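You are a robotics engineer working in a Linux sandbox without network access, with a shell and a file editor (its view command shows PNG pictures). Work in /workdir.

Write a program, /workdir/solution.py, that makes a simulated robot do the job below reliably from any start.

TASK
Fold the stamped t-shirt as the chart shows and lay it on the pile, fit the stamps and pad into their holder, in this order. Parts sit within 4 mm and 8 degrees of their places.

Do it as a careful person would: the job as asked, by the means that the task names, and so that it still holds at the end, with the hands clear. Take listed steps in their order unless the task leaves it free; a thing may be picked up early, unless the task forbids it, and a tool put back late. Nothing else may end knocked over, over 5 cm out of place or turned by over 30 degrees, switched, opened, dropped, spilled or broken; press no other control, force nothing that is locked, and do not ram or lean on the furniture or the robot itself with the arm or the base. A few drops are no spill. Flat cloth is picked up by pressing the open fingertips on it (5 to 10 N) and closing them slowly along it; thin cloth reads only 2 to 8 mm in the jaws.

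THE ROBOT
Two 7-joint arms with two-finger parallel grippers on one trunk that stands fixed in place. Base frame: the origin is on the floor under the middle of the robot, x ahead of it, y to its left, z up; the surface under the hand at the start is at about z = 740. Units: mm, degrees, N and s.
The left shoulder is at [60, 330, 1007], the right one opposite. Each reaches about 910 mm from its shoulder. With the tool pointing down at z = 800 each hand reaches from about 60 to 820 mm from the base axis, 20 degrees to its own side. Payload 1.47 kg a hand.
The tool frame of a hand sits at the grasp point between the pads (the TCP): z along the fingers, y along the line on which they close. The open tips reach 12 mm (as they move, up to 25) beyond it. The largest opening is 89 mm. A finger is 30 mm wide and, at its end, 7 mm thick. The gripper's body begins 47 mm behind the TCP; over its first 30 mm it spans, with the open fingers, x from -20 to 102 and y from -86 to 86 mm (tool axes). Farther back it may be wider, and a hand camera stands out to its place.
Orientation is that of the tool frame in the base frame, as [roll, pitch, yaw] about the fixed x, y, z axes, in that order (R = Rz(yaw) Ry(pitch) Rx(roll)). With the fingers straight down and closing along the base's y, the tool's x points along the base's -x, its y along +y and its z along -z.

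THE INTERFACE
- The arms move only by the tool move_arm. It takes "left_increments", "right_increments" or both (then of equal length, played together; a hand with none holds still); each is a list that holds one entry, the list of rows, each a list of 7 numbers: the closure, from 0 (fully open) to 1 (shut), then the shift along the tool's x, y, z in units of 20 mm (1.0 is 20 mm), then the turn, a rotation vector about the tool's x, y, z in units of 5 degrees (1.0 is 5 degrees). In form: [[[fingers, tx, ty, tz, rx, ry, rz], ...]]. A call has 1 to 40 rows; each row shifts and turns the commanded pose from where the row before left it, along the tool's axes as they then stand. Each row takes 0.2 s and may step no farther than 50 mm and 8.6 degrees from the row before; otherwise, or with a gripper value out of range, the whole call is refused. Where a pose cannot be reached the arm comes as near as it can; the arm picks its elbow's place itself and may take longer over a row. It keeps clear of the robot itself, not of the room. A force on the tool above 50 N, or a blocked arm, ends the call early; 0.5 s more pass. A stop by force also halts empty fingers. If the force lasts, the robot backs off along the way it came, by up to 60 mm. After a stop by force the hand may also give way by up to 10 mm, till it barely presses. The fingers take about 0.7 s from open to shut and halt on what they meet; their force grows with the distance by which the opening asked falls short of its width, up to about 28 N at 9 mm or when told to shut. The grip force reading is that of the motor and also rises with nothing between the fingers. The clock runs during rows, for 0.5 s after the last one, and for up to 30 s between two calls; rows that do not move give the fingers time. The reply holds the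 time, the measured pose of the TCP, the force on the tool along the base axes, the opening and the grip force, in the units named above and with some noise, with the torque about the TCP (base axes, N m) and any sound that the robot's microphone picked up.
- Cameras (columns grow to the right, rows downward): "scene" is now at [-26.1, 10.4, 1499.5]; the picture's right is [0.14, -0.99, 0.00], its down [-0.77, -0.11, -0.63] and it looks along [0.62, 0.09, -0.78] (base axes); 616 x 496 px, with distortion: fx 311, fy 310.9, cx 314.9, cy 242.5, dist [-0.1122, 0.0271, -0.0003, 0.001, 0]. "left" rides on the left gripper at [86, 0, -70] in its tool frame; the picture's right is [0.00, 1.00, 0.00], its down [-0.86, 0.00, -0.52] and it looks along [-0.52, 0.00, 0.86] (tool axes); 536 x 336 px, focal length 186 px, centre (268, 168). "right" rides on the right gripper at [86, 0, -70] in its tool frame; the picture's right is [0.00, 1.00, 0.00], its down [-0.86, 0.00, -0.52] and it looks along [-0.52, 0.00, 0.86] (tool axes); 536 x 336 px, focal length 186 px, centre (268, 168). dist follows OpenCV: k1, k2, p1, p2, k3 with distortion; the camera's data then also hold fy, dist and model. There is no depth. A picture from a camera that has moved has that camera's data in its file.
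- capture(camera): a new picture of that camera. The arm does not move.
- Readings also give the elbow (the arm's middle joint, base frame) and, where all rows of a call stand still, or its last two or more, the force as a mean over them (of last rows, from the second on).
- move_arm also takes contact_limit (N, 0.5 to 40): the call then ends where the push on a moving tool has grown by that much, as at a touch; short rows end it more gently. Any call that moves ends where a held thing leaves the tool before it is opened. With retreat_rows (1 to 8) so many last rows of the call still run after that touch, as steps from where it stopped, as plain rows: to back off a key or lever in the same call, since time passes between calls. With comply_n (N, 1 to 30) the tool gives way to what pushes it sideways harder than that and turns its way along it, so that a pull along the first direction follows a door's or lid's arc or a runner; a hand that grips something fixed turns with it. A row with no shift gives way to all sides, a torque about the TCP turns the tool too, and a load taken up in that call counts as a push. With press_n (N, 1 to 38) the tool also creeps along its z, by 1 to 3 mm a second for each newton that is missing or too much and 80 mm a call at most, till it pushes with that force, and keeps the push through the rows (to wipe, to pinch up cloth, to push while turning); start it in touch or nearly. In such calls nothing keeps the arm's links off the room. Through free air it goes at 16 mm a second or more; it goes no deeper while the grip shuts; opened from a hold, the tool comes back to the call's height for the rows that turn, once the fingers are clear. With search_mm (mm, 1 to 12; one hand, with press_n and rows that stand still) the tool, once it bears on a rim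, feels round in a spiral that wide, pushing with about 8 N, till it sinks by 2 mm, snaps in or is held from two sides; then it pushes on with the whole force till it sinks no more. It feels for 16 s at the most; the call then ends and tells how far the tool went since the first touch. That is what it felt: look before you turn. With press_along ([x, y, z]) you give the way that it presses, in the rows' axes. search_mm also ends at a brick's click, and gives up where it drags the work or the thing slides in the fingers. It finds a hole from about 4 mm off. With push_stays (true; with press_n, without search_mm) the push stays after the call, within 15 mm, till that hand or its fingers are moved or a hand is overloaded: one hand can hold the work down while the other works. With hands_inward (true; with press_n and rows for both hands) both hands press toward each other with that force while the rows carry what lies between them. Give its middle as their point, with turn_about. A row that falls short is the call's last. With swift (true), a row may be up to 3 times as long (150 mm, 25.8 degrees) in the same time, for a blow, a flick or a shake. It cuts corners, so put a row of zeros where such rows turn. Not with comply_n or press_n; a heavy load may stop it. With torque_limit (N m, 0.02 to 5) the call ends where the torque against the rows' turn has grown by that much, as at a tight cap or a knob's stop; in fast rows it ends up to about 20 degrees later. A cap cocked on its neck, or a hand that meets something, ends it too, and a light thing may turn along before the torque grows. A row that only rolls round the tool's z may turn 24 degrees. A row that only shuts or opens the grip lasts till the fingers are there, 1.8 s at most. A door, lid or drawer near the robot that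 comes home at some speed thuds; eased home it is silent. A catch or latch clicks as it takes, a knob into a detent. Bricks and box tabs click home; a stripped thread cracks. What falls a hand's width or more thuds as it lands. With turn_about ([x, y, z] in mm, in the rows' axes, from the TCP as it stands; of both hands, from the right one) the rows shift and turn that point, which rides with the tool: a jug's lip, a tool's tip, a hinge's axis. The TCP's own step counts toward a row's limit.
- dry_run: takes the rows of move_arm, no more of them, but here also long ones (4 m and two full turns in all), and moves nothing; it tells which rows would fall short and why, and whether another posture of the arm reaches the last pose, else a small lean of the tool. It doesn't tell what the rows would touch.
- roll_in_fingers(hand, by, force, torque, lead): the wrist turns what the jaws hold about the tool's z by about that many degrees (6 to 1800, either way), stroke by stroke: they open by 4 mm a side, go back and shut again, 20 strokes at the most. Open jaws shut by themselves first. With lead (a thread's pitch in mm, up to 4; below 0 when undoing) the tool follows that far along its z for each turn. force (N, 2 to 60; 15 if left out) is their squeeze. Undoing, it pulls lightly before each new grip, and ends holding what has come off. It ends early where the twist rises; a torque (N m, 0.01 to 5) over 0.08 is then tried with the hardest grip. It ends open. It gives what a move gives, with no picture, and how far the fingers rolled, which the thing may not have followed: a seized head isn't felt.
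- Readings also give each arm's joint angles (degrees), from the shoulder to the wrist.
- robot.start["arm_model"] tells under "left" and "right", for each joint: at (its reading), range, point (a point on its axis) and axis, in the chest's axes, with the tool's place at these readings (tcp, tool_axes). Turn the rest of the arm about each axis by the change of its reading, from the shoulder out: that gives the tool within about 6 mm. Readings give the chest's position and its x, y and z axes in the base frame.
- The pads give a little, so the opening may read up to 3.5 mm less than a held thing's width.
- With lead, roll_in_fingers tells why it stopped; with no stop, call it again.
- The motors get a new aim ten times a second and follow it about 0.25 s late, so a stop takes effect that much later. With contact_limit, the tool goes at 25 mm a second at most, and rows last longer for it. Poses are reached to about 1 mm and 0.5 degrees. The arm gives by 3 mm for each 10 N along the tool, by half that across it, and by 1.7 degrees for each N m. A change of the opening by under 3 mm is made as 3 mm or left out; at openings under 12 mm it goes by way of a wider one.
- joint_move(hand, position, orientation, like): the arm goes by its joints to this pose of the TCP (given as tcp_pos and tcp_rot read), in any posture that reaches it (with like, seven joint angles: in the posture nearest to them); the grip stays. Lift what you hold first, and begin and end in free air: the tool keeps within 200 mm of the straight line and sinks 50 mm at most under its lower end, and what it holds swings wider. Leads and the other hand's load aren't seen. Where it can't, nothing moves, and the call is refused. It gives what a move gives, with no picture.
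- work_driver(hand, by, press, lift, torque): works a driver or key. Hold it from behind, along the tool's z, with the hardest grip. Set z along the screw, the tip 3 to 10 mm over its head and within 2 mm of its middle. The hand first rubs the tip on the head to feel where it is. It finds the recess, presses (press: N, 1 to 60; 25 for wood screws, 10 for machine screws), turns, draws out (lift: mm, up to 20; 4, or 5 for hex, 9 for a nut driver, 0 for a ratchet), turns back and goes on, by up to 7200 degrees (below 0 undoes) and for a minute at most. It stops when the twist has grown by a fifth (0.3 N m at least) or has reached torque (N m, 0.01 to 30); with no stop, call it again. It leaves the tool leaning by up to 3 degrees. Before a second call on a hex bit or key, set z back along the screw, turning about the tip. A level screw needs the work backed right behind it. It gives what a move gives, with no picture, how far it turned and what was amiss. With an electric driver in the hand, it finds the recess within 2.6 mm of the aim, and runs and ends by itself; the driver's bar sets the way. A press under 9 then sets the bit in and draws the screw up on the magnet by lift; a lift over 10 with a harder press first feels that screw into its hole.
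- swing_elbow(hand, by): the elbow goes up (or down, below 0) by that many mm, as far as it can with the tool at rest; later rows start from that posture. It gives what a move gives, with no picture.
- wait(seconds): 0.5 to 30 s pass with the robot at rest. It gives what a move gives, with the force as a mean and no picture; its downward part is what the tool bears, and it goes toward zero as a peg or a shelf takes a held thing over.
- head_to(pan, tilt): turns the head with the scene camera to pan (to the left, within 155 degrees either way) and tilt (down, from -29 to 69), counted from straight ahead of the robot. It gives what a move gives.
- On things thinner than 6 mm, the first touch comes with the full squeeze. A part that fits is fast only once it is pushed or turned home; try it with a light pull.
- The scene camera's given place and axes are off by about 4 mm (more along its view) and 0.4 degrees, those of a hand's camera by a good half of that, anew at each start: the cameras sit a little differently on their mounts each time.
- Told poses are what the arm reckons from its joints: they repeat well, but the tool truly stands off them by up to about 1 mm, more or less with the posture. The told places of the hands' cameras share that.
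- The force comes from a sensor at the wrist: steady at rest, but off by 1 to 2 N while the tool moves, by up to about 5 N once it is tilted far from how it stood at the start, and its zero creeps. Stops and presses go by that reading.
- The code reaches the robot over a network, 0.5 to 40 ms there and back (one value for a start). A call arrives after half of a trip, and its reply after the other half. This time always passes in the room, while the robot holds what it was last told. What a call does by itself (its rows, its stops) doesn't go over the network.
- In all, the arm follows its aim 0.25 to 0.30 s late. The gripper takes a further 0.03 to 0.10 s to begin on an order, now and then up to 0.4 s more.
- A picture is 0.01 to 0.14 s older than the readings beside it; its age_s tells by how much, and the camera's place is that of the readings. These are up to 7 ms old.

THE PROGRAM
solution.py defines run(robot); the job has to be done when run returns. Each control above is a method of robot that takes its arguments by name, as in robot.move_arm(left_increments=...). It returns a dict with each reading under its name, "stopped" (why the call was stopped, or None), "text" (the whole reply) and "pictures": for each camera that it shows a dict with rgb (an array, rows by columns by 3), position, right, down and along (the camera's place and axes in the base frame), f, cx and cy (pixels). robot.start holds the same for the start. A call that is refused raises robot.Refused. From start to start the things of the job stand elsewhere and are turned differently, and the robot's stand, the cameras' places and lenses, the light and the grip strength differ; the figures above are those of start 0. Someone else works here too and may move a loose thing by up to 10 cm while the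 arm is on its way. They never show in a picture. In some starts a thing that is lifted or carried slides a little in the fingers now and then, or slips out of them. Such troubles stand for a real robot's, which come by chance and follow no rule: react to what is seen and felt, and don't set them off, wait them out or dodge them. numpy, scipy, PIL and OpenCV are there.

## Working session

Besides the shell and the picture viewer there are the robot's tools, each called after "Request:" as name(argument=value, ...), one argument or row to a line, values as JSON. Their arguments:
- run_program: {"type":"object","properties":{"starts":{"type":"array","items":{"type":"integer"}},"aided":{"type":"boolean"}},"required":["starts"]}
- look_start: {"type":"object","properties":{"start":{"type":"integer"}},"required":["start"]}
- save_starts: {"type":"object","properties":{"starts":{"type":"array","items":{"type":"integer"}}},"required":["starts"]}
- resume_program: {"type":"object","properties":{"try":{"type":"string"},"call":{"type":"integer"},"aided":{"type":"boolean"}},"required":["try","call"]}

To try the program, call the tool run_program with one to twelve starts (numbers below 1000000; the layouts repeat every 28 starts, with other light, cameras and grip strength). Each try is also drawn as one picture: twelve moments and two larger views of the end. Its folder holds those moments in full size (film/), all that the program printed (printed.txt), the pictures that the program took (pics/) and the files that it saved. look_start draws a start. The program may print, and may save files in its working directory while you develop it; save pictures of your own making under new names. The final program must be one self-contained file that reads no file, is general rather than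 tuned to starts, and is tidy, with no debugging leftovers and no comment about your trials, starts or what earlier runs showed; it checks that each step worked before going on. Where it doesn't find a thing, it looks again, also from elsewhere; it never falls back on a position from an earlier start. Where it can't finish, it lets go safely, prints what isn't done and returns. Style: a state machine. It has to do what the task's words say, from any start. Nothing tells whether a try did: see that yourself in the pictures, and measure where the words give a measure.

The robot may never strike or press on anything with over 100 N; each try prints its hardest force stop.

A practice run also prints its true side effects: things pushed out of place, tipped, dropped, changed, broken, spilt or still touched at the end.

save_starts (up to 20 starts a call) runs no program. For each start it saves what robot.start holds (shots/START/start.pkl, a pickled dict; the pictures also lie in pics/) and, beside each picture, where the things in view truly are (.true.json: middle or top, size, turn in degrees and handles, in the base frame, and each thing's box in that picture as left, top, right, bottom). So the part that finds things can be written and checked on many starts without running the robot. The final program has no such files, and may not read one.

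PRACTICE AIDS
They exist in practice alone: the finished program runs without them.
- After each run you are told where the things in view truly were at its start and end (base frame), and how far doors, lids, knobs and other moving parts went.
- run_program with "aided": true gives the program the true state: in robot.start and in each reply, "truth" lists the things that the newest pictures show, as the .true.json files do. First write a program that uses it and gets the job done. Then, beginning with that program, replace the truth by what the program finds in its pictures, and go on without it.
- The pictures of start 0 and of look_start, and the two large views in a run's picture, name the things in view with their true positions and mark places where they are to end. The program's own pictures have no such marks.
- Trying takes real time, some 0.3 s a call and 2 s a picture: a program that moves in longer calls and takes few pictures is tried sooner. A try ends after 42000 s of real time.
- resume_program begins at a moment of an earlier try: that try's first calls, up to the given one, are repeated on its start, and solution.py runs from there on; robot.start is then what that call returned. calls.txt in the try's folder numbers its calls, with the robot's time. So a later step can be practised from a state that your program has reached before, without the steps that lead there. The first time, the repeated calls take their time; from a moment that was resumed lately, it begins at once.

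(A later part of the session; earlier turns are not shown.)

```bash
cd /workdir && ls && wc -l src/*.py dev/*.py && cat build.sh
```

```text
__pycache__
build.sh
dev
pics
runs
shots
solution.py
src
start0
tmp
   160 src/a_head.py
   259 src/b_arms.py
   330 src/c_vision.py
    73 src/d_table.py
   118 src/e_cloth.py
   242 src/f_scene.py
   225 src/g_carry.py
   150 src/g_pile.py
   189 src/h_fold.py
   184 src/i_job.py
   145 dev/base.py
    24 dev/e1.py
     9 dev/e2.py
    31 dev/e3.py
    92 dev/e4.py
     7 dev/e5.py
    12 dev/e6.py
     5 dev/ed.py
    32 dev/fake.py
    41 dev/g1.py
    34 dev/ik.py
    61 dev/lib.py
   105 dev/log.py
     8 dev/mkresume.py
    47 dev/replay.py
    11 dev/rigid.py
    30 dev/view.py
     5 dev/x1.py
  2629 total
#!/bin/sh
# build.sh [dbg file]: joins src/ into solution.py (a dbg file is appended for practice runs)
cd /workdir; cat src/[a-z]_*.py $1 > solution.py; python3 -m py_compile solution.py && wc -l solution.py
```

```bash
cd /workdir && cat src/a_head.py src/b_arms.py src/c_vision.py
```

```text
"""Fold the stamped t-shirt onto its pile, then fit the stamps and the ink pad into their holder.

The shirt needs both hands, so it is folded in a work zone that both arms reach. Whatever stands
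in that zone is set aside first. The pile is drawn up to the folded shirt and pushed back with it.
Units are mm, degrees and N, in the base frame.
"""
import contextlib
import heapq
import itertools
import math
from dataclasses import dataclass, field, replace
from enum import Enum
from functools import cached_property

import cv2
import numpy as np
from scipy import ndimage, optimize
from scipy.spatial.transform import Rotation

TABLE = 740.0
LEFT, RIGHT = HANDS = ('left', 'right')
SIDE = {LEFT: 1, RIGHT: -1}
OTHER = {LEFT: RIGHT, RIGHT: LEFT}


class Trouble(Exception):
    """A step did not work."""


# ---------------------------------------------------------------- plane geometry

def heading(angle):
    return np.array([math.cos(math.radians(angle)), math.sin(math.radians(angle))])


def bearing(vector):
    return math.degrees(math.atan2(vector[1], vector[0]))


def length(vector):
    return float(np.linalg.norm(vector))


def unit(vector):
    return np.asarray(vector, float) / max(length(vector), 1e-9)


def wrap(angle, period=360.0):
    return (angle + period / 2) % period - period / 2


def raised(xy, z):
    """Points of the plane, put at height z."""
    xy = np.asarray(xy, float)
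    return np.concatenate([xy, np.broadcast_to(z, xy.shape[:-1])[..., None]], axis=-1)


@dataclass(frozen=True)
class Frame:
    """A place on the table: u runs along its angle, v to the left of that."""
    origin: np.ndarray
    angle: float = 0.0

    @property
    def u(self):
        return heading(self.angle)

    @property
    def v(self):
        return heading(self.angle + 90)

    def at(self, local):
        return self.origin + np.asarray(local, float) @ np.array([self.u, self.v])

    def local(self, xy):
        return (np.asarray(xy, float) - self.origin) @ np.array([self.u, self.v]).T

    def shifted(self, local, turn=0.0):
        return Frame(self.at(local), self.angle + turn)

    def near(self, other, distance, turn):
        return length(self.origin - other.origin) < distance and abs(wrap(self.angle - other.angle)) < turn


def rectangle(along, across):
    return np.array([[1, -1], [1, 1], [-1, 1], [-1, -1]]) * [along / 2, across / 2]


def regular(sides, flats):
    radius = flats / 2 / math.cos(math.pi / sides)
    return np.array([radius * heading(360 * (k + 0.5) / sides) for k in range(sides)])


def edge_samples(outline, spacing):
    """Points along a counter-clockwise outline, with their outward normals."""
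    points, normals = [], []
    for start, end in zip(outline, np.roll(outline, -1, axis=0)):
        count = max(1, round(length(end - start) / spacing))
        points += [start + (end - start) * (k + 0.5) / count for k in range(count)]
        normals += [heading(bearing(end - start) - 90)] * count
    return np.array(points), np.array(normals)


def gap_to(outline, points):
    """The least distance of these points from a polygon; below 0 inside it."""
    polygon = np.float32(outline)
    return min(-cv2.pointPolygonTest(polygon, (float(x), float(y)), True) for x, y in points)


# ---------------------------------------------------------------- the things of the job

@dataclass(frozen=True, eq=False)
class Shape:
    """An upright prism. A grip is (angle of the closing line, width, middle)."""
    name: str
    outline: np.ndarray
    height: float
    period: int
    grips: tuple = ()
    well: tuple = ()


def grips_across(*widths):
    """Grips through the middle, on evenly spaced pairs of faces."""
    return tuple((180 * k / len(widths), width, (0, 0)) for k, width in enumerate(widths))


SQUARE = Shape('square stamp', rectangle(37, 37), 28, 90, grips_across(37, 37), (0.5, 31.0))
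ROUND = Shape('round stamp', regular(36, 40), 28, 60, grips_across(40, 40, 40), (-58.0, 31.0))
HEXAGON = Shape('hexagon stamp', regular(6, 39), 28, 60, grips_across(39, 39, 39), (-58.0, -28.7))
OBLONG = Shape('oblong stamp', rectangle(28, 50), 28, 180, grips_across(28, 50), (0.3, -27.5))
PAD = Shape('ink pad', rectangle(48, 70), 22, 180, grips_across(48, 70), (56.5, -0.6))
PARTS = (SQUARE, ROUND, HEXAGON, OBLONG, PAD)
HOLDER = Shape('holder', rectangle(180, 124), 17, 360, ((90, 73.5, (0.5, -25.2)),))
WELL_DEPTH = 9.0
WELL_PLAY = 1.0
PILE_LENGTH, PILE_WIDTH, STACK_HEIGHT = 224.0, 186.0, 62.0
PILE = Shape('pile', rectangle(PILE_LENGTH, PILE_WIDTH), 40, 360)
PRINT_MARKS = np.array([(u, v) for u in (0, -87) for v in (-66, -22, 22, 66)] + [(-45, v) for v in (-44, 0, 44)])
PLAIN_MARKS = np.array([(u, v) for u in (40, 70) for v in (-66, -22, 22, 66)])
HEM_WIDTH, SHIRT_LENGTH = 310.0, 430.0
CHART_HEIGHT, CHART_SLOPE = 265.0, 0.36


@dataclass(eq=False)
class Item:
    """A rigid thing and where it stands."""
    shape: Shape
    frame: Frame
    foot: float = TABLE

    @property
    def top(self):
        return raised(self.frame.origin, self.foot + self.shape.height)

    @property
    def outline(self):
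        return self.frame.at(self.shape.outline)


# ---------------------------------------------------------------- the arms

SHOULDER = {hand: np.array([60.0, 330.0 * SIDE[hand], 1007.0]) for hand in HANDS}
REST_JOINTS = [-73.0, -10.0, 0.0, 138.0, 0.0, 52.0]
WRIST_BACK, WRIST_ASIDE, WRIST_REACH = 247.0, 76.0, 634.0
FULL_OPENING = 88.7
TIP = 24.0
CAMERA = np.array([86.0, 0.0, -70.0 - TIP])
BODY = np.array([*itertools.product((-15, 15), (-30, 30), (0,)), *itertools.product((-20, 102), (-86, 86), (-71,)),
                 *itertools.product((115,), (-45, 45), (-94,)), *itertools.product((-45, 45), (-45, 45), (-130, -250))])


def tips_short(opening):
    """How far the fingertips draw back from their shut place at this opening."""
    swing = math.asin(max(opening / 2 - 8.9, 0) / 55)
    return max(TIP - (55 * math.cos(swing) - 30.0), 0.0)


@dataclass(frozen=True)
class Pose:
    """A hand, told by its shut fingertips.

    At yaw 0 the fingers close along y and the camera is on the robot's side. The lean is a level
    vector: the way in which the fingers point, and by how many degrees. An opening of None stays.
    """
    point: np.ndarray
    yaw: float
    lean: np.ndarray = field(default_factory=lambda: np.zeros(2))
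    opening: float = None

    @cached_property
    def axes(self):
        leaning = Rotation.from_rotvec([self.lean[1], -self.lean[0], 0], degrees=True)
        return (leaning * Rotation.from_euler('yz', [180, self.yaw], degrees=True)).as_matrix()

    @property
    def tcp(self):
        return self.point - TIP * self.axes[:, 2]

    def at(self, local):
        return self.point + np.asarray(local, float) @ self.axes.T

    def moved(self, shift, **changes):
        return replace(self, point=self.point + np.asarray(shift, float), **changes)

    def lifted(self, by, **changes):
        return self.moved([0, 0, by], **changes)

    def toward(self, goal, share):
        return Pose(self.point + (goal.point - self.point) * share, self.yaw + (goal.yaw - self.yaw) * share,
                    self.lean + (goal.lean - self.lean) * share, goal.opening)


def azimuth(hand, point):
    return bearing(point[:2] - SHOULDER[hand][:2])


def twist(hand, pose):
    """The roll of the wrist; its stops are near 0 and 360, with the camera toward the shoulder."""
    return (pose.yaw - azimuth(hand, pose.point)) % 360


def in_reach(hand, pose):
    along = pose.axes[:, 2]
    wrist = pose.tcp - WRIST_BACK * along - SHOULDER[hand]
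    return length(wrist - WRIST_ASIDE * unit(wrist - (wrist @ along) * along)) < WRIST_REACH


def cramped(pose):
    """Whether the wrist would come too near the robot's trunk or shoulders."""
    wrist = pose.at((0, 0, -250))[:2]
    return wrist[0] < 235 - 0.2 * abs(wrist[1]) or min(length(wrist - SHOULDER[hand][:2]) for hand in HANDS) < 150


def stretched(hand, pose, way=None):
    """The pose, leaning as far as its reach needs: outward, or else along the given way."""
    way = heading(azimuth(hand, pose.point)) if way is None else way
    for angle in range(0, 60, 2):
        leaning = replace(pose, lean=pose.lean + angle * way)
        if in_reach(hand, leaning):
            break
    return leaning


def squarely(hand, pose):
    """The pose, leaning as far as its reach needs, but only so that both fingertips stay level."""
    way = heading(pose.yaw)
    return stretched(hand, pose, way if way @ heading(azimuth(hand, pose.point)) > 0 else -way)


def looking(hand, target, distance, yaw):
    """The pose in which the hand's camera has a target in the part of its picture that the fingers leave free."""
    pose = Pose(target, yaw, opening=FULL_OPENING)
    for _ in range(4):
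        point = target - pose.axes @ (CAMERA + distance * unit([-0.27, 0, 1]))
        pose = stretched(hand, Pose(point, yaw, opening=FULL_OPENING))
    return pose


class Arms:
    """Moves the hands through poses and keeps the newest readings."""

    def __init__(self, robot):
        self.robot = robot
        self.readings = robot.start
        self.asked = {hand: self.opening(hand) for hand in HANDS}
        self.resting = {LEFT: np.array([170.0, 730.0, 880.0]), RIGHT: np.array([170.0, -630.0, 880.0])}
        self.clearance = lambda points: math.inf

    def call(self, control, **arguments):
        try:
            self.readings = getattr(self.robot, control)(**arguments)
        except self.robot.Refused as refusal:
            self.readings = self.robot.wait(seconds=0.5)
            raise Trouble(f'{control} was refused: {refusal}') from refusal
        return self.readings['stopped']

    def opening(self, hand):
        return self.readings[hand + '_opening']

    def pose(self, hand):
        axes = Rotation.from_euler('xyz', self.readings[hand + '_tcp_rot'], degrees=True).as_matrix()
        point = np.array(self.readings[hand + '_tcp_pos']) + TIP * axes[:, 2]
        lean = unit(axes[:2, 2]) * math.degrees(math.acos(min(1.0, -axes[2, 2])))
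        upright = Pose(point, 0, lean).axes.T @ axes
        yaw = -bearing(upright[:2, 0])
        rolled = azimuth(hand, point) + 180 + SIDE[hand] * self.readings[hand + '_joint angles'][6]
        return Pose(point, rolled + wrap(yaw - rolled), lean, self.asked[hand])

    def next_pose(self, hand, last, goal):
        """The goal, leaning into reach and away from the chart, with a yaw that avoids the wrist's stops on the way."""
        facing, slack = azimuth(hand, goal.point), 15 if last.opening else 100
        rolls = [roll for roll in twist(hand, goal) + np.array([-360, 0, 360]) if -slack < roll < 360 + slack]
        roll = np.clip(min(rolls, key=lambda roll: abs(facing + roll - last.yaw)), 6, 354)
        pose = stretched(hand, replace(goal, yaw=facing + roll,
                                       opening=last.opening if goal.opening is None else goal.opening))
        while self.clearance(pose.at(BODY[4:])) < 4 and pose.lean[0] < 34:
            pose = replace(pose, lean=pose.lean + [2, 0])
        return pose

    @staticmethod
    def rows(poses):
        rows = []
        for before, after in zip(poses, poses[1:]):
            axes = before.axes
            shift = axes.T @ (after.tcp - before.tcp) / 20
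            turn = Rotation.from_matrix(axes.T @ after.axes).as_rotvec(degrees=True) / 5
            closure = np.clip(1 - after.opening / FULL_OPENING, 0, 1)
            rows.append([float(value) for value in (closure, *shift, *turn)])
        return rows

    @staticmethod
    def between(hand, last, goal, share, curved):
        """A pose on the straight way, or on a curve round the shoulder."""
        pose = last.toward(goal, share)
        if not curved:
            return pose
        centre = SHOULDER[hand][:2]
        radius, angle = np.dot([1 - share, share], [(length(end.point[:2] - centre), azimuth(hand, end.point))
                                                    for end in (last, goal)])
        return replace(pose, point=raised(centre + radius * heading(angle), pose.point[2]))

    def follow(self, ways, step=45.0, turn=8.0, curved=False, **options):
        """Takes each hand through its poses, both in step. Tells why it stopped, or None."""
        paths = {hand: [self.pose(hand)] for hand in ways}
        for index in range(max(len(way) for way in ways.values())):
            legs = {hand: (path[-1], self.next_pose(hand, path[-1], ways[hand][min(index, len(ways[hand]) - 1)]))
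                    for hand, path in paths.items()}
            count = max(math.ceil(max(length(goal.point - last.point) / step, 0.5,
                                      (abs(goal.yaw - last.yaw) + length(goal.lean - last.lean)) / turn))
                        for last, goal in legs.values())
            for hand, (last, goal) in legs.items():
                paths[hand] += [self.between(hand, last, goal, (k + 1) / count, curved) for k in range(count)]
        size = 40 if options.keys() & {'press_n', 'swift'} else 16
        for first in range(0, max(len(path) for path in paths.values()) - 1, size):
            parts = {hand: path[first:first + size + 1] for hand, path in paths.items()}
            self.asked.update({hand: part[-1].opening for hand, part in parts.items()})
            stopped = self.call('move_arm', **options,
                                **{hand + '_increments': [self.rows(part)] for hand, part in parts.items()})
            if stopped:
                return stopped
        for hand, path in paths.items():
            if 'press_n' not in options and length(self.pose(hand).point - path[-1].point) > 25:
                return f'the {hand} hand fell short'
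        return None

    def move(self, ways, **options):
        stopped = self.follow(ways, **options)
        if stopped:
            raise Trouble(stopped)

    def way_to(self, hand, goal, height):
        """Poses that lead to a goal at a safe height, drawn in toward the robot as far as the chart needs."""
        start, end = (pose.lifted(max(height - pose.point[2], 0)) for pose in (self.pose(hand), goal))
        end = self.next_pose(hand, start, end)
        for back in (0, 60, 130, 220):
            drawn_in = [pose.moved([-np.clip(pose.point[0] - 250, 0, back), 0, 0]) for pose in (start, end) if back]
            way = [start, *drawn_in, end]
            if all(self.clearance(self.between(hand, last, following, share, True).at(BODY)) > 0
                   for last, following in zip(way, way[1:]) for share in np.linspace(0.1, 0.9, 9)):
                break
        return way + [goal]

    def travel(self, goals, height=TABLE + 110):
        """Brings empty hands briskly to their goals."""
        self.move({hand: self.way_to(hand, goal, height) for hand, goal in goals.items()},
                  step=70, turn=18, curved=True, swift=True)

    def askew(self, hand):
        """How far the arm's links have rolled out of their upright plane."""
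        return np.abs(self.readings[hand + '_joint angles'])[[2, 4]].max()
< truncated lines 372-455 >
...f.depth(~mask) <= radius

    def closed(self, mask, radius):
        return self.depth(self.grown(mask, radius)) > radius

    def opened(self, mask, radius):
        return self.grown(self.depth(mask) > radius, radius)

    def area(self, image):
        return float(image.sum()) * self.cell ** 2

    def blur(self, image, width):
        return cv2.GaussianBlur(np.float32(image), (0, 0), width / self.cell)


def largest(mask):
    labels, count = ndimage.label(mask)
    return labels == 1 + np.argmax(np.bincount(labels.ravel())[1:]) if count else mask


def chroma(rgb):
    logs = np.log(rgb + 4)
    return np.stack([logs[..., 0] - logs[..., 1], logs[..., 2] - logs[..., 1]], axis=-1)


class View:
    """A picture with its camera. The mount is the camera's shift and turn, in its own axes."""

    def __init__(self, camera, picture, mount, table_colour=None):
        self.camera, self.picture, self.table_colour = camera, picture, table_colour
        axes = np.array([picture['right'], picture['down'], picture['along']], float)
        self.position = np.array(picture['position'], float) + mount[:3] @ axes
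        self.axes = Rotation.from_rotvec(mount[3:], degrees=True).as_matrix().T @ axes
        self.focal = np.array([picture['f'], picture.get('fy', picture['f'])])
        self.centre = np.array([picture['cx'], picture['cy']])
        self.dist = np.array(picture.get('dist', np.zeros(5)), float)

    def distort(self, rays):
        x, y = rays[..., 0], rays[..., 1]
        k1, k2, p1, p2, k3 = self.dist
        r2 = np.minimum(x * x + y * y, 2.5)
        scale = 1 + r2 * (k1 + r2 * (k2 + r2 * k3))
        return np.stack([x * scale + 2 * p1 * x * y + p2 * (r2 + 2 * x * x),
                         y * scale + 2 * p2 * x * y + p1 * (r2 + 2 * y * y)], axis=-1)

    def project(self, points):
        local = (points - self.position) @ self.axes.T
        return self.distort(local[..., :2] / np.maximum(local[..., 2:], 1.0)) * self.focal + self.centre

    def cast(self, pixels, z):
        """Where the rays of these pixels meet the height z."""
        rays = seen = (pixels - self.centre) / self.focal
        for _ in range(12):
            rays = rays + seen - self.distort(rays)
        ways = raised(rays, 1.0) @ self.axes
        return self.position[:2] + ways[..., :2] * (z - self.position[2]) / ways[..., 2:]

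    def carry_to(self, xy, z, other_z):
        """Where points at height z seem to lie if they are taken to be at another height."""
        nadir, eye = self.position[:2], self.position[2]
        return nadir + (xy - nadir) * (eye - other_z) / (eye - z)

    def silhouette(self, item, z, height=None):
        """The outline that an item covers in a top view at height z."""
        heights = (item.foot, item.foot + (height or item.shape.height))
        points = np.vstack([self.carry_to(item.outline, level, z) for level in heights])
        return cv2.convexHull(np.float32(points))[:, 0]

    def rectify(self, grid, z):
        """The picture laid onto the height z, and which cells of it were seen."""
        rgb = np.float32(self.picture['rgb'])
        pixels = np.float32(self.project(raised(grid.xy, z)))
        last_row = FINGER_ROW if self.camera in HANDS else rgb.shape[0] - 2
        seen = (pixels > 1).all(axis=-1) & (pixels < [rgb.shape[1] - 2, last_row]).all(axis=-1)
        return cv2.remap(rgb, pixels, None, cv2.INTER_CUBIC, borderMode=cv2.BORDER_REPLICATE).clip(0), seen

    def pixel_size(self, point):
        return length(point - self.position) / self.focal[0]


class TopView:
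    """A view laid onto one height, with its cells sorted by their colour against the table's green."""

    def __init__(self, view, grid, z):
        self.view, self.grid, self.z = view, grid, z
        rgb, self.seen = view.rectify(grid, z)
        rgb = grid.blur(rgb, 0.6 * view.pixel_size(raised(grid.xy.mean(axis=(0, 1)), z)))
        self.red, self.blue = np.moveaxis(chroma(rgb) - view.table_colour[:2], -1, 0)
        self.light = rgb[..., 1] / view.table_colour[2]
        lit = self.seen & (self.light > 0.22)
        self.green = lit & (self.red < 0.13) & (self.blue > -0.13)
        yellow = lit & (self.blue < -0.15) & (self.blue < -0.72 * self.red)
        yellow &= grid.grown(grid.depth(yellow) > 5, 12)
        self.cloth = yellow | ndimage.binary_fill_holes(grid.closed(yellow, 18)) & lit & ~self.green
        self.wood = lit & (self.red > 0.33) & ~self.cloth
        self.grey = lit & (self.red > 0.15) & (self.red < 0.33) & (np.abs(self.blue - 0.04) < 0.13)

    def print_map(self):
        """How strongly each cell of the cloth is printed, from 0 to 1."""
        inner = self.grid.depth(self.cloth) > 9
        if not inner.any():
            return np.zeros(self.grid.shape)
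        bluer = self.grid.blur(self.blue, 3) - np.percentile(self.blue[inner], 65) - 0.045
        redder = np.where(bluer > -0.09, self.grid.blur(self.red, 3) - np.median(self.red[inner]) - 0.05, 0)
        return np.clip(np.maximum(bluer, redder) / 0.06, 0, 1) * inner


def table_colour(view):
    """The chroma and the brightness of the table, as this camera shows them."""
    rgb, seen = view.rectify(Grid((380, -800), (800, 400), 6.0), TABLE)
    rgb = rgb[seen & (rgb[..., 1] > 40)]
    tones = chroma(rgb)
    greenest = np.median(tones[tones[:, 0] <= np.percentile(tones[:, 0], 30)], axis=0)
    table = np.linalg.norm(tones - greenest, axis=1) < 0.12
    return np.append(np.median(tones[table], axis=0), np.median(rgb[table, 1]))


class Eyes:
    """The three cameras. They are set true against each other on things that several of them have seen."""

    def __init__(self, arms):
        self.arms = arms
        self.mounts = {camera: np.zeros(6) for camera in MOUNT_ERROR}
        self.colours = {camera: table_colour(View(camera, picture, self.mounts[camera]))
                        for camera, picture in arms.robot.start['pictures'].items()}
        self.sightings, self.trued = [], set()

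    def look(self, camera):
        picture = self.arms.robot.capture(camera=camera)['pictures'][camera]
        return View(camera, picture, self.mounts[camera], self.colours[camera])

    def renewed(self, view):
        return View(view.camera, view.picture, self.mounts[view.camera], view.table_colour)

    def look_toward(self, xy):
        """A picture from the head, turned to a place on the table."""
        pan, tilt = bearing(xy + [120, 0]), 56.0
        if length(np.subtract(self.arms.readings['head pan, tilt'], [pan, tilt])) > 4:
            self.arms.call('head_to', pan=pan, tilt=tilt)
        return self.look('scene')

    def calibrate(self, sightings, trust):
        """Takes up sightings (view, item) of one thing at rest, and gives that thing where it best fits them."""
        item = sightings[-1][1]
        self.sightings.append((item.top[2], trust, [(view, view.project(seen.top)) for view, seen in sightings]))
        spread = np.concatenate(list(MOUNT_ERROR.values()))

        def places(errors):
            mounts = dict(zip(MOUNT_ERROR, (errors * spread).reshape(3, 6)))
            return mounts, [np.array([View(view.camera, view.picture, mounts[view.camera]).cast(pixel, z)
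                                      for view, pixel in views]) for z, _, views in self.sightings]

        def misfit(errors):
            return np.concatenate([errors] + [((seen - seen.mean(axis=0)) * weight).ravel()
                                              for seen, (_, weight, _) in zip(places(errors)[1], self.sightings)])

        self.mounts, found = places(optimize.least_squares(misfit, np.zeros(18), method='lm', max_nfev=40).x)
        return replace(item, frame=Frame(found[-1].mean(axis=0), item.frame.angle))


# ---------------------------------------------------------------- finding rigid things

def search(scores, frame, span, turn, step, radius):
    """The frame nearby that scores best, found from coarse to fine. The scores are for a frame and many shifts."""
    for _ in range(4):
        steps = np.arange(-math.ceil(span / step), math.ceil(span / step) + 1) * step
        shifts = np.array(list(itertools.product(steps, steps)))
        turns = np.linspace(-turn, turn, 1 + 2 * math.ceil(turn / math.degrees(step / radius)))
        table = np.array([scores(frame.shifted((0, 0), angle), shifts) for angle in turns])
        row, column = np.unravel_index(table.argmax(), table.shape)
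        frame = Frame(frame.origin + shifts[column], frame.angle + turns[row])
        span, turn, step = step, min(turn, math.degrees(step / radius)), step / 2.9
    return frame, table.max()


def edges_of(view, item, filled, spacing):
    """The edges that a camera sees of an item, as points in its frame at the height of its top, with normals and weights.

    The wells of the holder show their rims, or else the parts that fill them.
    """
    frame, z = item.frame, item.top[2]
    prisms = [(item.shape.outline, 1, z, item.foot)]
    for part in PARTS if item.shape is HOLDER else ():
        floor = z - WELL_DEPTH
        prisms.append((part.outline + part.well, 1, floor + part.height, z) if part in filled else
                      (part.outline + part.well, -1, z, floor))
    shadows = {part: view.silhouette(Item(part, frame.shifted(part.well), z), z, part.height - WELL_DEPTH)
               for part in filled}
    edges = []
    for owner, (outline, side, top, foot) in zip((None, *PARTS), prisms):
        points, normals = edge_samples(outline, spacing)
        rims = frame.at(points + (side < 0) * WELL_PLAY * normals)
        walls = side * ((frame.local(view.position[:2]) - points) * normals).sum(axis=1) > 0
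        edges += [(*frame.local(point), *normal, weight)
                  for among, height, weight in ((slice(None), top, 1.0), (walls, foot, 0.4))
                  for point, normal in zip(view.carry_to(rims[among], height, z), normals[among])
                  if all(part is owner or gap_to(shadow, [point]) > 2 for part, shadow in shadows.items())]
    edges = np.array(edges)
    return edges[:, :2], edges[:, 2:4], edges[:, 4]


def fit(view, guess, span, turn, filled=(), least_seen=0.6):
    """Lays an item's edges onto those of the picture, near a guess. Gives the item and a score up to 1."""
    top = guess.top
    pixel = view.pixel_size(top)
    radius = np.linalg.norm(guess.shape.outline, axis=1).max()
    grid = Grid.around(top[:2], radius + span + 40, max(pixel / 2, radius / 150))
    rgb, seen = view.rectify(grid, top[2])
    red, green, blue = np.moveaxis(grid.blur(rgb, 0.5 * pixel) / view.table_colour[2], -1, 0)
    tones = np.array([(red + green + blue) / 4, 2 * (red - green), 2 * (blue - green)])
    du, dv = np.gradient(tones * pixel / grid.blur(green + 0.3, 8 * pixel), grid.cell, axis=(1, 2))
    seen = grid.depth(seen) > 2 * pixel
    maps = [(a * b).sum(axis=0) * seen for a, b in ((du, du), (du, dv), (dv, dv))]

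    def scores(frame, shifts):
        points, normals, weights = edges_of(view, replace(guess, frame=frame), filled, max(radius / 14, 3.0))
        places, (nu, nv) = frame.at(points), Frame(np.zeros(2), frame.angle).at(normals).T
        uu, uv, vv = (grid.read(image, places + shifts[:, None]) for image in maps)
        edge = np.sqrt(np.maximum(nu * nu * uu + 2 * nu * nv * uv + nv * nv * vv, 0))
        return (edge / (edge + 0.2)) @ weights / max(grid.read(seen, places) @ weights, least_seen * weights.sum())

    frame, score = search(scores, guess.frame, span, turn, max(1.6 * pixel, span / 7), radius)
    return replace(guess, frame=frame), score


def best_rectangle(grid, inside, size):
    """The frame of the rectangle that holds most of a map and has least of it round its rim."""
    reach = length(size) / 2 + 20
    stencil = Grid.around(np.zeros(2), math.ceil(reach / grid.cell) * grid.cell, grid.cell)
    best = (-np.inf, None)
    for angle in range(-90, 90, 6):
        beyond = (np.abs(Frame(np.zeros(2), angle).local(stencil.xy)) - np.divide(size, 2)).max(axis=-1)
        kernel = np.float32((beyond < 0) - 0.7 * ((beyond >= 0) & (beyond < 20))) / (beyond < 0).sum()
        match = cv2.filter2D(np.float32(inside), -1, kernel, borderType=cv2.BORDER_CONSTANT)
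        if match.max() > best[0]:
            best = (match.max(), Frame(grid.xy[np.unravel_index(match.argmax(), match.shape)], angle))
    return best


def find_holder(view, grid, filled=()):
    top = TopView(view, grid, TABLE + HOLDER.height)
    wood = ndimage.binary_fill_holes(top.wood & (top.light < 1.3)) & ~top.green
    share, frame = best_rectangle(grid, wood, (184, 128))
    if share < 0.35:
        return None
    item, score = max((fit(view, Item(HOLDER, frame.shifted((0, 0), turn)), 18, 9, filled) for turn in (0, 180)),
                      key=lambda result: result[1])
    return item if score > 0.25 else None


def find_pile(view, grid, height=PILE.height):
    """The pile, told by the print on its top and the plain cloth toward the collar."""
    top = TopView(view, grid, TABLE + height)
    printed = top.print_map()
    _, frame = best_rectangle(grid, top.cloth + 4 * printed, (PILE_LENGTH, PILE_WIDTH))
    marks, plain = grid.blur(printed, 7), grid.blur(top.cloth * (1 - printed), 7)

    def scores(frame, shifts):
        return (grid.read(marks, frame.at(PRINT_MARKS) + shifts[:, None]).mean(axis=1)
                * grid.read(plain, frame.at(PLAIN_MARKS) + shifts[:, None]).mean(axis=1))

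    frame, score = search(scores, frame, 48, 180, 12, 90)
    return Item(PILE, frame) if score > 0.25 else None


def spots_of(grid, mask, radius):
    """The middles of the blobs in a mask that are at least this thick."""
    depth, spots = grid.blur(grid.depth(mask), 4), []
    while depth.max() > radius and len(spots) < 12:
        spots.append(grid.xy[np.unravel_index(depth.argmax(), depth.shape)])
        depth[np.linalg.norm(grid.xy - spots[-1], axis=-1) < 36] = 0
    return spots


def labels_near(view, xy, foot, radius):
    """The middles of the blue labels that stamps and pad bear, the nearest first."""
    grid = Grid.around(xy, radius + 15, 1.0)
    top = TopView(view, grid, foot + 26)
    ink = top.seen & (top.light > 0.25) & (top.blue - 0.45 * np.abs(top.red - 0.4) > 0.07) & ~top.cloth
    labels = ndimage.binary_fill_holes(grid.grown(ink, 6))
    return sorted((spot for spot in spots_of(grid, labels, 6) if length(spot - xy) < radius),
                  key=lambda spot: length(spot - xy))


def is_part(item, score):
    """Whether a fit is good enough; the pad's dark edges show less clearly than those of the stamps."""
    return score > (0.34 if item.shape is PAD else 0.39)


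def identify(view, xy, shapes, foot):
    """How each shape would stand with its label at this place, with its score; the best comes first."""
    return sorted((fit(view, Item(shape, Frame(xy), foot), 6, shape.period / 2) for shape in shapes),
                  key=lambda result: -result[1])
```

```bash
cd /workdir && sed -n 208,259p src/b_arms.py; sed -n 1,40p src/c_vision.py; cat src/d_table.py src/e_cloth.py
```

```text
    def askew(self, hand):
        """How far the arm's links have rolled out of their upright plane."""
        return np.abs(self.readings[hand + '_joint angles'])[[2, 4]].max()

    def rest(self, *hands):
        """Takes hands out of the way and out of the head's view, and sets their elbows upright.

        A hand that stands under the other arm first comes out sideways.
        """
        goals, (near, far) = {}, sorted(HANDS, key=lambda hand: self.pose(hand).point[0])
        ahead, aside, _ = self.pose(far).point - self.pose(near).point
        if near in hands and ahead > 150 and abs(aside) < 150:
            self.follow({near: [self.pose(near).moved([0, 130 * SIDE[near], 0])]})
        for hand in hands:
            now, point = self.pose(hand), self.resting[hand]
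            if length(now.point - point) > 20:
                goals[hand] = Pose(point, azimuth(hand, point) + np.clip(now.yaw - azimuth(hand, now.point), 60, 300))
        if goals:
            self.travel(goals)
        for hand in hands:
            if self.askew(hand) > 25:
                with contextlib.suppress(Trouble):
                    self.call('joint_move', hand=hand, position=self.readings[hand + '_tcp_pos'],
                              orientation=self.readings[hand + '_tcp_rot'],
                              like=REST_JOINTS + [float(SIDE[hand] * (twist(hand, self.pose(hand)) - 180))])

    def lift_off(self, hand, height):
        """Raises an empty hand. A first call may end where the fingers part from something soft."""
        way = {hand: [self.pose(hand).lifted(height)]}
        if self.follow(way, step=16):
            self.move(way, step=16)

    def touch_down(self, hand, depth, force):
        """Lowers the hand until it meets something; tells whether it did."""
        return bool(self.follow({hand: [self.pose(hand).lifted(-depth)]}, step=4, contact_limit=force))

    def grip(self, hand, opening):
        self.move({hand: [replace(self.pose(hand), opening=opening)]})

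    def let_go(self):
        """Sets down what the hands hold, opens them and lifts them clear."""
        for hand in HANDS:
            if self.asked[hand] == 0 and self.opening(hand) > 15:
                self.touch_down(hand, self.pose(hand).point[2] - TABLE, 4)
            if self.asked[hand] == 0:
                self.follow({hand: [replace(self.pose(hand), opening=min(self.opening(hand) + 16, FULL_OPENING))]})
        self.follow({hand: [self.pose(hand).lifted(max(TABLE + 110 - self.pose(hand).point[2], 0))] for hand in HANDS},
                    step=20)
        self.follow({hand: [replace(self.pose(hand), opening=60)] * 3 for hand in HANDS})


# ---------------------------------------------------------------- pictures

FINGER_ROW = 190
MOUNT_ERROR = {'scene': (2.5, 2.5, 5.0, 0.3, 0.3, 0.3), **dict.fromkeys(HANDS, (1.5, 1.5, 2.5, 0.17, 0.17, 0.17))}


class Grid:
    """A raster in a frame: rows run along u, columns along v."""

    def __init__(self, low, high, cell, frame=Frame(np.zeros(2))):
        self.low, self.cell, self.frame = np.asarray(low, float), cell, frame
        self.us, self.vs = (np.arange(start, end, cell) for start, end in zip(low, high))
        self.shape = (len(self.us), len(self.vs))
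        self.xy = frame.at(np.stack(np.meshgrid(self.us, self.vs, indexing='ij'), axis=-1))

    @classmethod
    def around(cls, centre, half, cell):
        return cls(centre - half, centre + half, cell)

    def index(self, xy):
        return (self.frame.local(xy) - self.low) / self.cell

    def read(self, image, xy):
        return ndimage.map_coordinates(image, np.moveaxis(self.index(xy), -1, 0), order=1, output=float)

    def fill(self, outline, margin=0.0):
        mask = np.zeros(self.shape, np.uint8)
        cv2.fillPoly(mask, [np.int32(np.round(self.index(outline)[:, ::-1]))], 1)
        return self.grown(mask > 0, margin)

    def depth(self, mask):
        """How far each cell lies inside the mask."""
        return np.minimum(cv2.distanceTransform(np.uint8(mask), cv2.DIST_L2, 5), 1e4) * self.cell

    def grown(self, mask, radius):
        return self.depth(~mask) <= radius

    def closed(self, mask, radius):
        return self.depth(self.grown(mask, radius)) > radius

# ---------------------------------------------------------------- the table

ROOM = Grid((100, -1400), (1150, 900), 4.0)
TABLE_WIDTH = 1400.0


@dataclass
class Table:
    """The green table, the chart on it and the bare part of the table beside it."""
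    front: float
    left: float
    right: float
    chart: Frame
    chart_width: float
    spare: np.ndarray

    @property
    def outline(self):
        return np.array([[self.front, self.left], [self.front, self.right],
                         [self.front + 680, self.right], [self.front + 680, self.left]])

    def room_for_shirt(self, y):
        """How far ahead the chart lets the collar of a shirt come, spread in a lane about this y."""
        foot = self.chart.at([(0, v) for v in np.linspace(-1, 1, 60) * self.chart_width / 2])
        aside = np.abs(foot[:, 1] - y)
        return (foot[:, 0] + 0.4 * np.maximum(aside - 55, 0))[aside < 260].min(initial=self.front + 560)

    def chart_gap(self, points):
        """The least distance of these points from the chart, which leans back."""
        ahead, aside = self.chart.local(points[:, :2]).T
        height = points[:, 2] - TABLE
        return np.max([CHART_SLOPE * height - ahead, np.abs(aside) - self.chart_width / 2,
                       height - CHART_HEIGHT], axis=0).min()

    def allows(self, hand, pose):
        body = pose.at(BODY)
        return (in_reach(hand, pose) and 8 < twist(hand, pose) < 352
                and self.chart_gap(body) > 5 and body[:, 1].min() > self.left - TABLE_WIDTH + 25)

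    def bare(self, grid):
        """The cells of a grid that lie on the table, before the chart or beside it."""
        ahead, aside = np.moveaxis(self.chart.local(grid.xy), -1, 0)
        return grid.fill(self.outline, 40) & ((ahead < 70) | (np.abs(aside) > self.chart_width / 2 + 60))


def find_table(view):
    top = TopView(view, ROOM, TABLE)
    green = largest(ROOM.opened(top.green & (top.light > 0.45) | top.cloth & (ROOM.xy[..., 0] < 750), 10))
    xs, ys = ROOM.xy[..., 0], ROOM.xy[..., 1]
    columns = green.sum(axis=0) * ROOM.cell > 150
    if columns.sum() * ROOM.cell < 600:
        return None
    front = np.percentile(np.where(green, xs, np.inf).min(axis=0)[columns], 35)
    rows = (ROOM.us > front + 30) & (ROOM.us < front + 400)
    left = np.percentile(np.where(green, ys, -1e4).max(axis=1)[rows], 70)
    right = np.percentile(np.where(green, ys, 1e4).min(axis=1)[rows], 10)

    behind = (xs > front + 330) & (xs < front + 640) & (ys < left - 60) & (ys > right + 60)
    paper = behind & top.seen & (top.light > 1.2) & ~(top.green | top.cloth | top.wood)
    paper = largest(ROOM.opened(ROOM.closed(paper, 20), 12))
    if not paper.any():
        return None
    hull = cv2.approxPolyDP(cv2.convexHull(np.float32(ROOM.xy[paper])), 7, True)[:, 0].astype(float)
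    start, end = max(zip(hull, np.roll(hull, -1, axis=0)),
                     key=lambda edge: (edge[0] - edge[1])[1] - 2 * abs((edge[0] - edge[1])[0]))
    chart = Frame((start + end) / 2, bearing(start - end) - 90)

    beside = top.seen & (ys > left + 40) & (ys < left + 460) & (xs > front - 20) & (xs < front + 500)
    even = np.abs(ROOM.blur(top.light, 4) / ROOM.blur(top.light, 14) - 1) < 0.07
    spare = beside & even & (top.red > 0.13) & (top.red < 0.4) & (top.light > 0.6)
    return Table(front, left, right, chart, length(end - start) + 60, ROOM.opened(spare, 20))


# ---------------------------------------------------------------- seeing the shirt

@dataclass(frozen=True)
class Tip:
    """A corner of the cloth's outline. Its bulk is 0.5 on a straight edge and less the more it juts out."""
    point: np.ndarray
    way: np.ndarray
    bulk: float

    def inset(self, by):
        return self.point - by * self.way


class Cloth:
    """The shirt as the head sees it, taken to lie at one height."""

    def __init__(self, view, grid, z, allowed):
        top = TopView(view, grid, z)
        self.grid = grid
        self.mask = largest(top.cloth & allowed)
        if grid.area(self.mask) < 8000:
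            raise Trouble('the shirt is not in sight')
        self.mask = grid.depth(self.mask) > max(0.8 * view.pixel_size(raised(self.middle, z)), grid.cell)
        self.soft = grid.blur(self.mask, 4)
        self.printed = grid.area(top.print_map() * self.mask)

    @property
    def points(self):
        return self.grid.xy[self.mask]

    @property
    def middle(self):
        return self.points.mean(axis=0)

    @property
    def outline(self):
        contour = max(cv2.findContours(np.uint8(self.mask), cv2.RETR_EXTERNAL, cv2.CHAIN_APPROX_NONE)[0], key=len)
        return self.grid.xy[contour[:, 0, 1], contour[:, 0, 0]]

    def covers(self, xy):
        return self.grid.read(self.soft, xy)

    def tips(self):
        outline, points, tips = self.outline, self.points, []
        bulks = self.grid.read(self.grid.blur(self.mask, 20), outline)
        while bulks.min() < 0.42:
            point = outline[bulks.argmin()]
            body = points[np.linalg.norm(points - point, axis=1) < 50].mean(axis=0)
            tips.append(Tip(point, unit(point - body), bulks.min()))
            bulks[np.linalg.norm(outline - point, axis=1) < 45] = 1
        return tips

    def match(self, points, normals, guess, span, turn):
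        """Lays edges onto the outline. Gives their frame and the share of them that was found."""
        for blur in (14, 4):
            soft = self.grid.blur(self.mask, blur)

            def scores(frame, shifts):
                inner, outer = (self.grid.read(soft, frame.at(points + side * normals) + shifts[:, None])
                                for side in (-2.5 * blur, 2.5 * blur))
                return (inner - outer).mean(axis=1)

            guess, score = search(scores, guess, span, turn, max(blur, span / 6), 150)
            span, turn = 12, 4
        return guess, score

    def hem(self, guess=None):
        """The shirt's frame, with its origin in the middle of the hem, if the hem and both sides lie open."""
        corners = rectangle(220, HEM_WIDTH) + [110, 0]
        points, normals = edge_samples(corners, 20)
        points, normals = points[normals[:, 0] < 0.5], normals[normals[:, 0] < 0.5]
        guesses = [guess] if guess else [
            Frame((one.point + other.point) / 2, bearing(one.point - other.point) - 90)
            for one, other in itertools.permutations(self.tips(), 2) if 260 < length(one.point - other.point) < 340]
        guesses = [frame for frame in guesses if self.covers(frame.at([(60, 0), (160, 0)])).min() > 0.5]
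        frame, score = max((self.match(points, normals, frame, 24, 9) for frame in guesses),
                           key=lambda result: result[1], default=(None, 0))
        return frame if score > 0.72 else None

    def edges(self, frame, places):
        """Where the cloth ends to the left and to the right of a frame's axis, at these places along it."""
        along, across = frame.local(self.points).T
        rows = [across[np.abs(along - place) < 6] for place in places]
        if min(len(row) for row in rows) == 0:
            raise Trouble('the shirt does not lie as it was laid')
        return np.array([(row.max(), row.min()) for row in rows]).T

    def ends(self, frame, half):
        """Where the cloth begins and ends along a frame's axis, within this distance of it."""
        far, near = self.edges(frame.shifted((0, 0), -90), np.linspace(-half, half, 7))
        return np.median(near), np.median(far)

    def centred(self, frame, places):
        """The frame, laid onto the cloth's middle line as it runs at these places along it."""
        slope, offset = np.polyfit(places, self.edges(frame, places).mean(axis=0), 1)
        return frame.shifted((0, offset), math.degrees(math.atan(slope)))

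    def packet(self, guess):
        """The frame of a folded shirt near a guess, and its length and width."""
        places = np.linspace(-85, 75, 9)
        frame = self.centred(self.match(*edge_samples(PILE.outline, 12), guess, 45, 12)[0], places)
        (left, right), (near, far) = self.edges(frame, places), self.ends(frame, 65)
        return frame.shifted(((near + far) / 2, 0)), np.array([far - near, np.median(left - right)])

    def corner(self, frame, way, depth, among=True):
        """The point, in a frame, that lies farthest along a way while it is this deep inside the cloth."""
        local = frame.local(self.grid.xy[(self.grid.depth(self.mask) >= depth) & among])
        return local[(local @ way).argmax()] if len(local) else None

    def outside(self, outline, margin):
        """The area of cloth that sticks out beyond an outline."""
        return self.grid.area(self.mask & ~self.grid.fill(outline, margin))

    def missing(self, outline):
        """The area within an outline that the cloth leaves bare."""
        return self.grid.area(self.grid.fill(outline) & ~self.mask)
```

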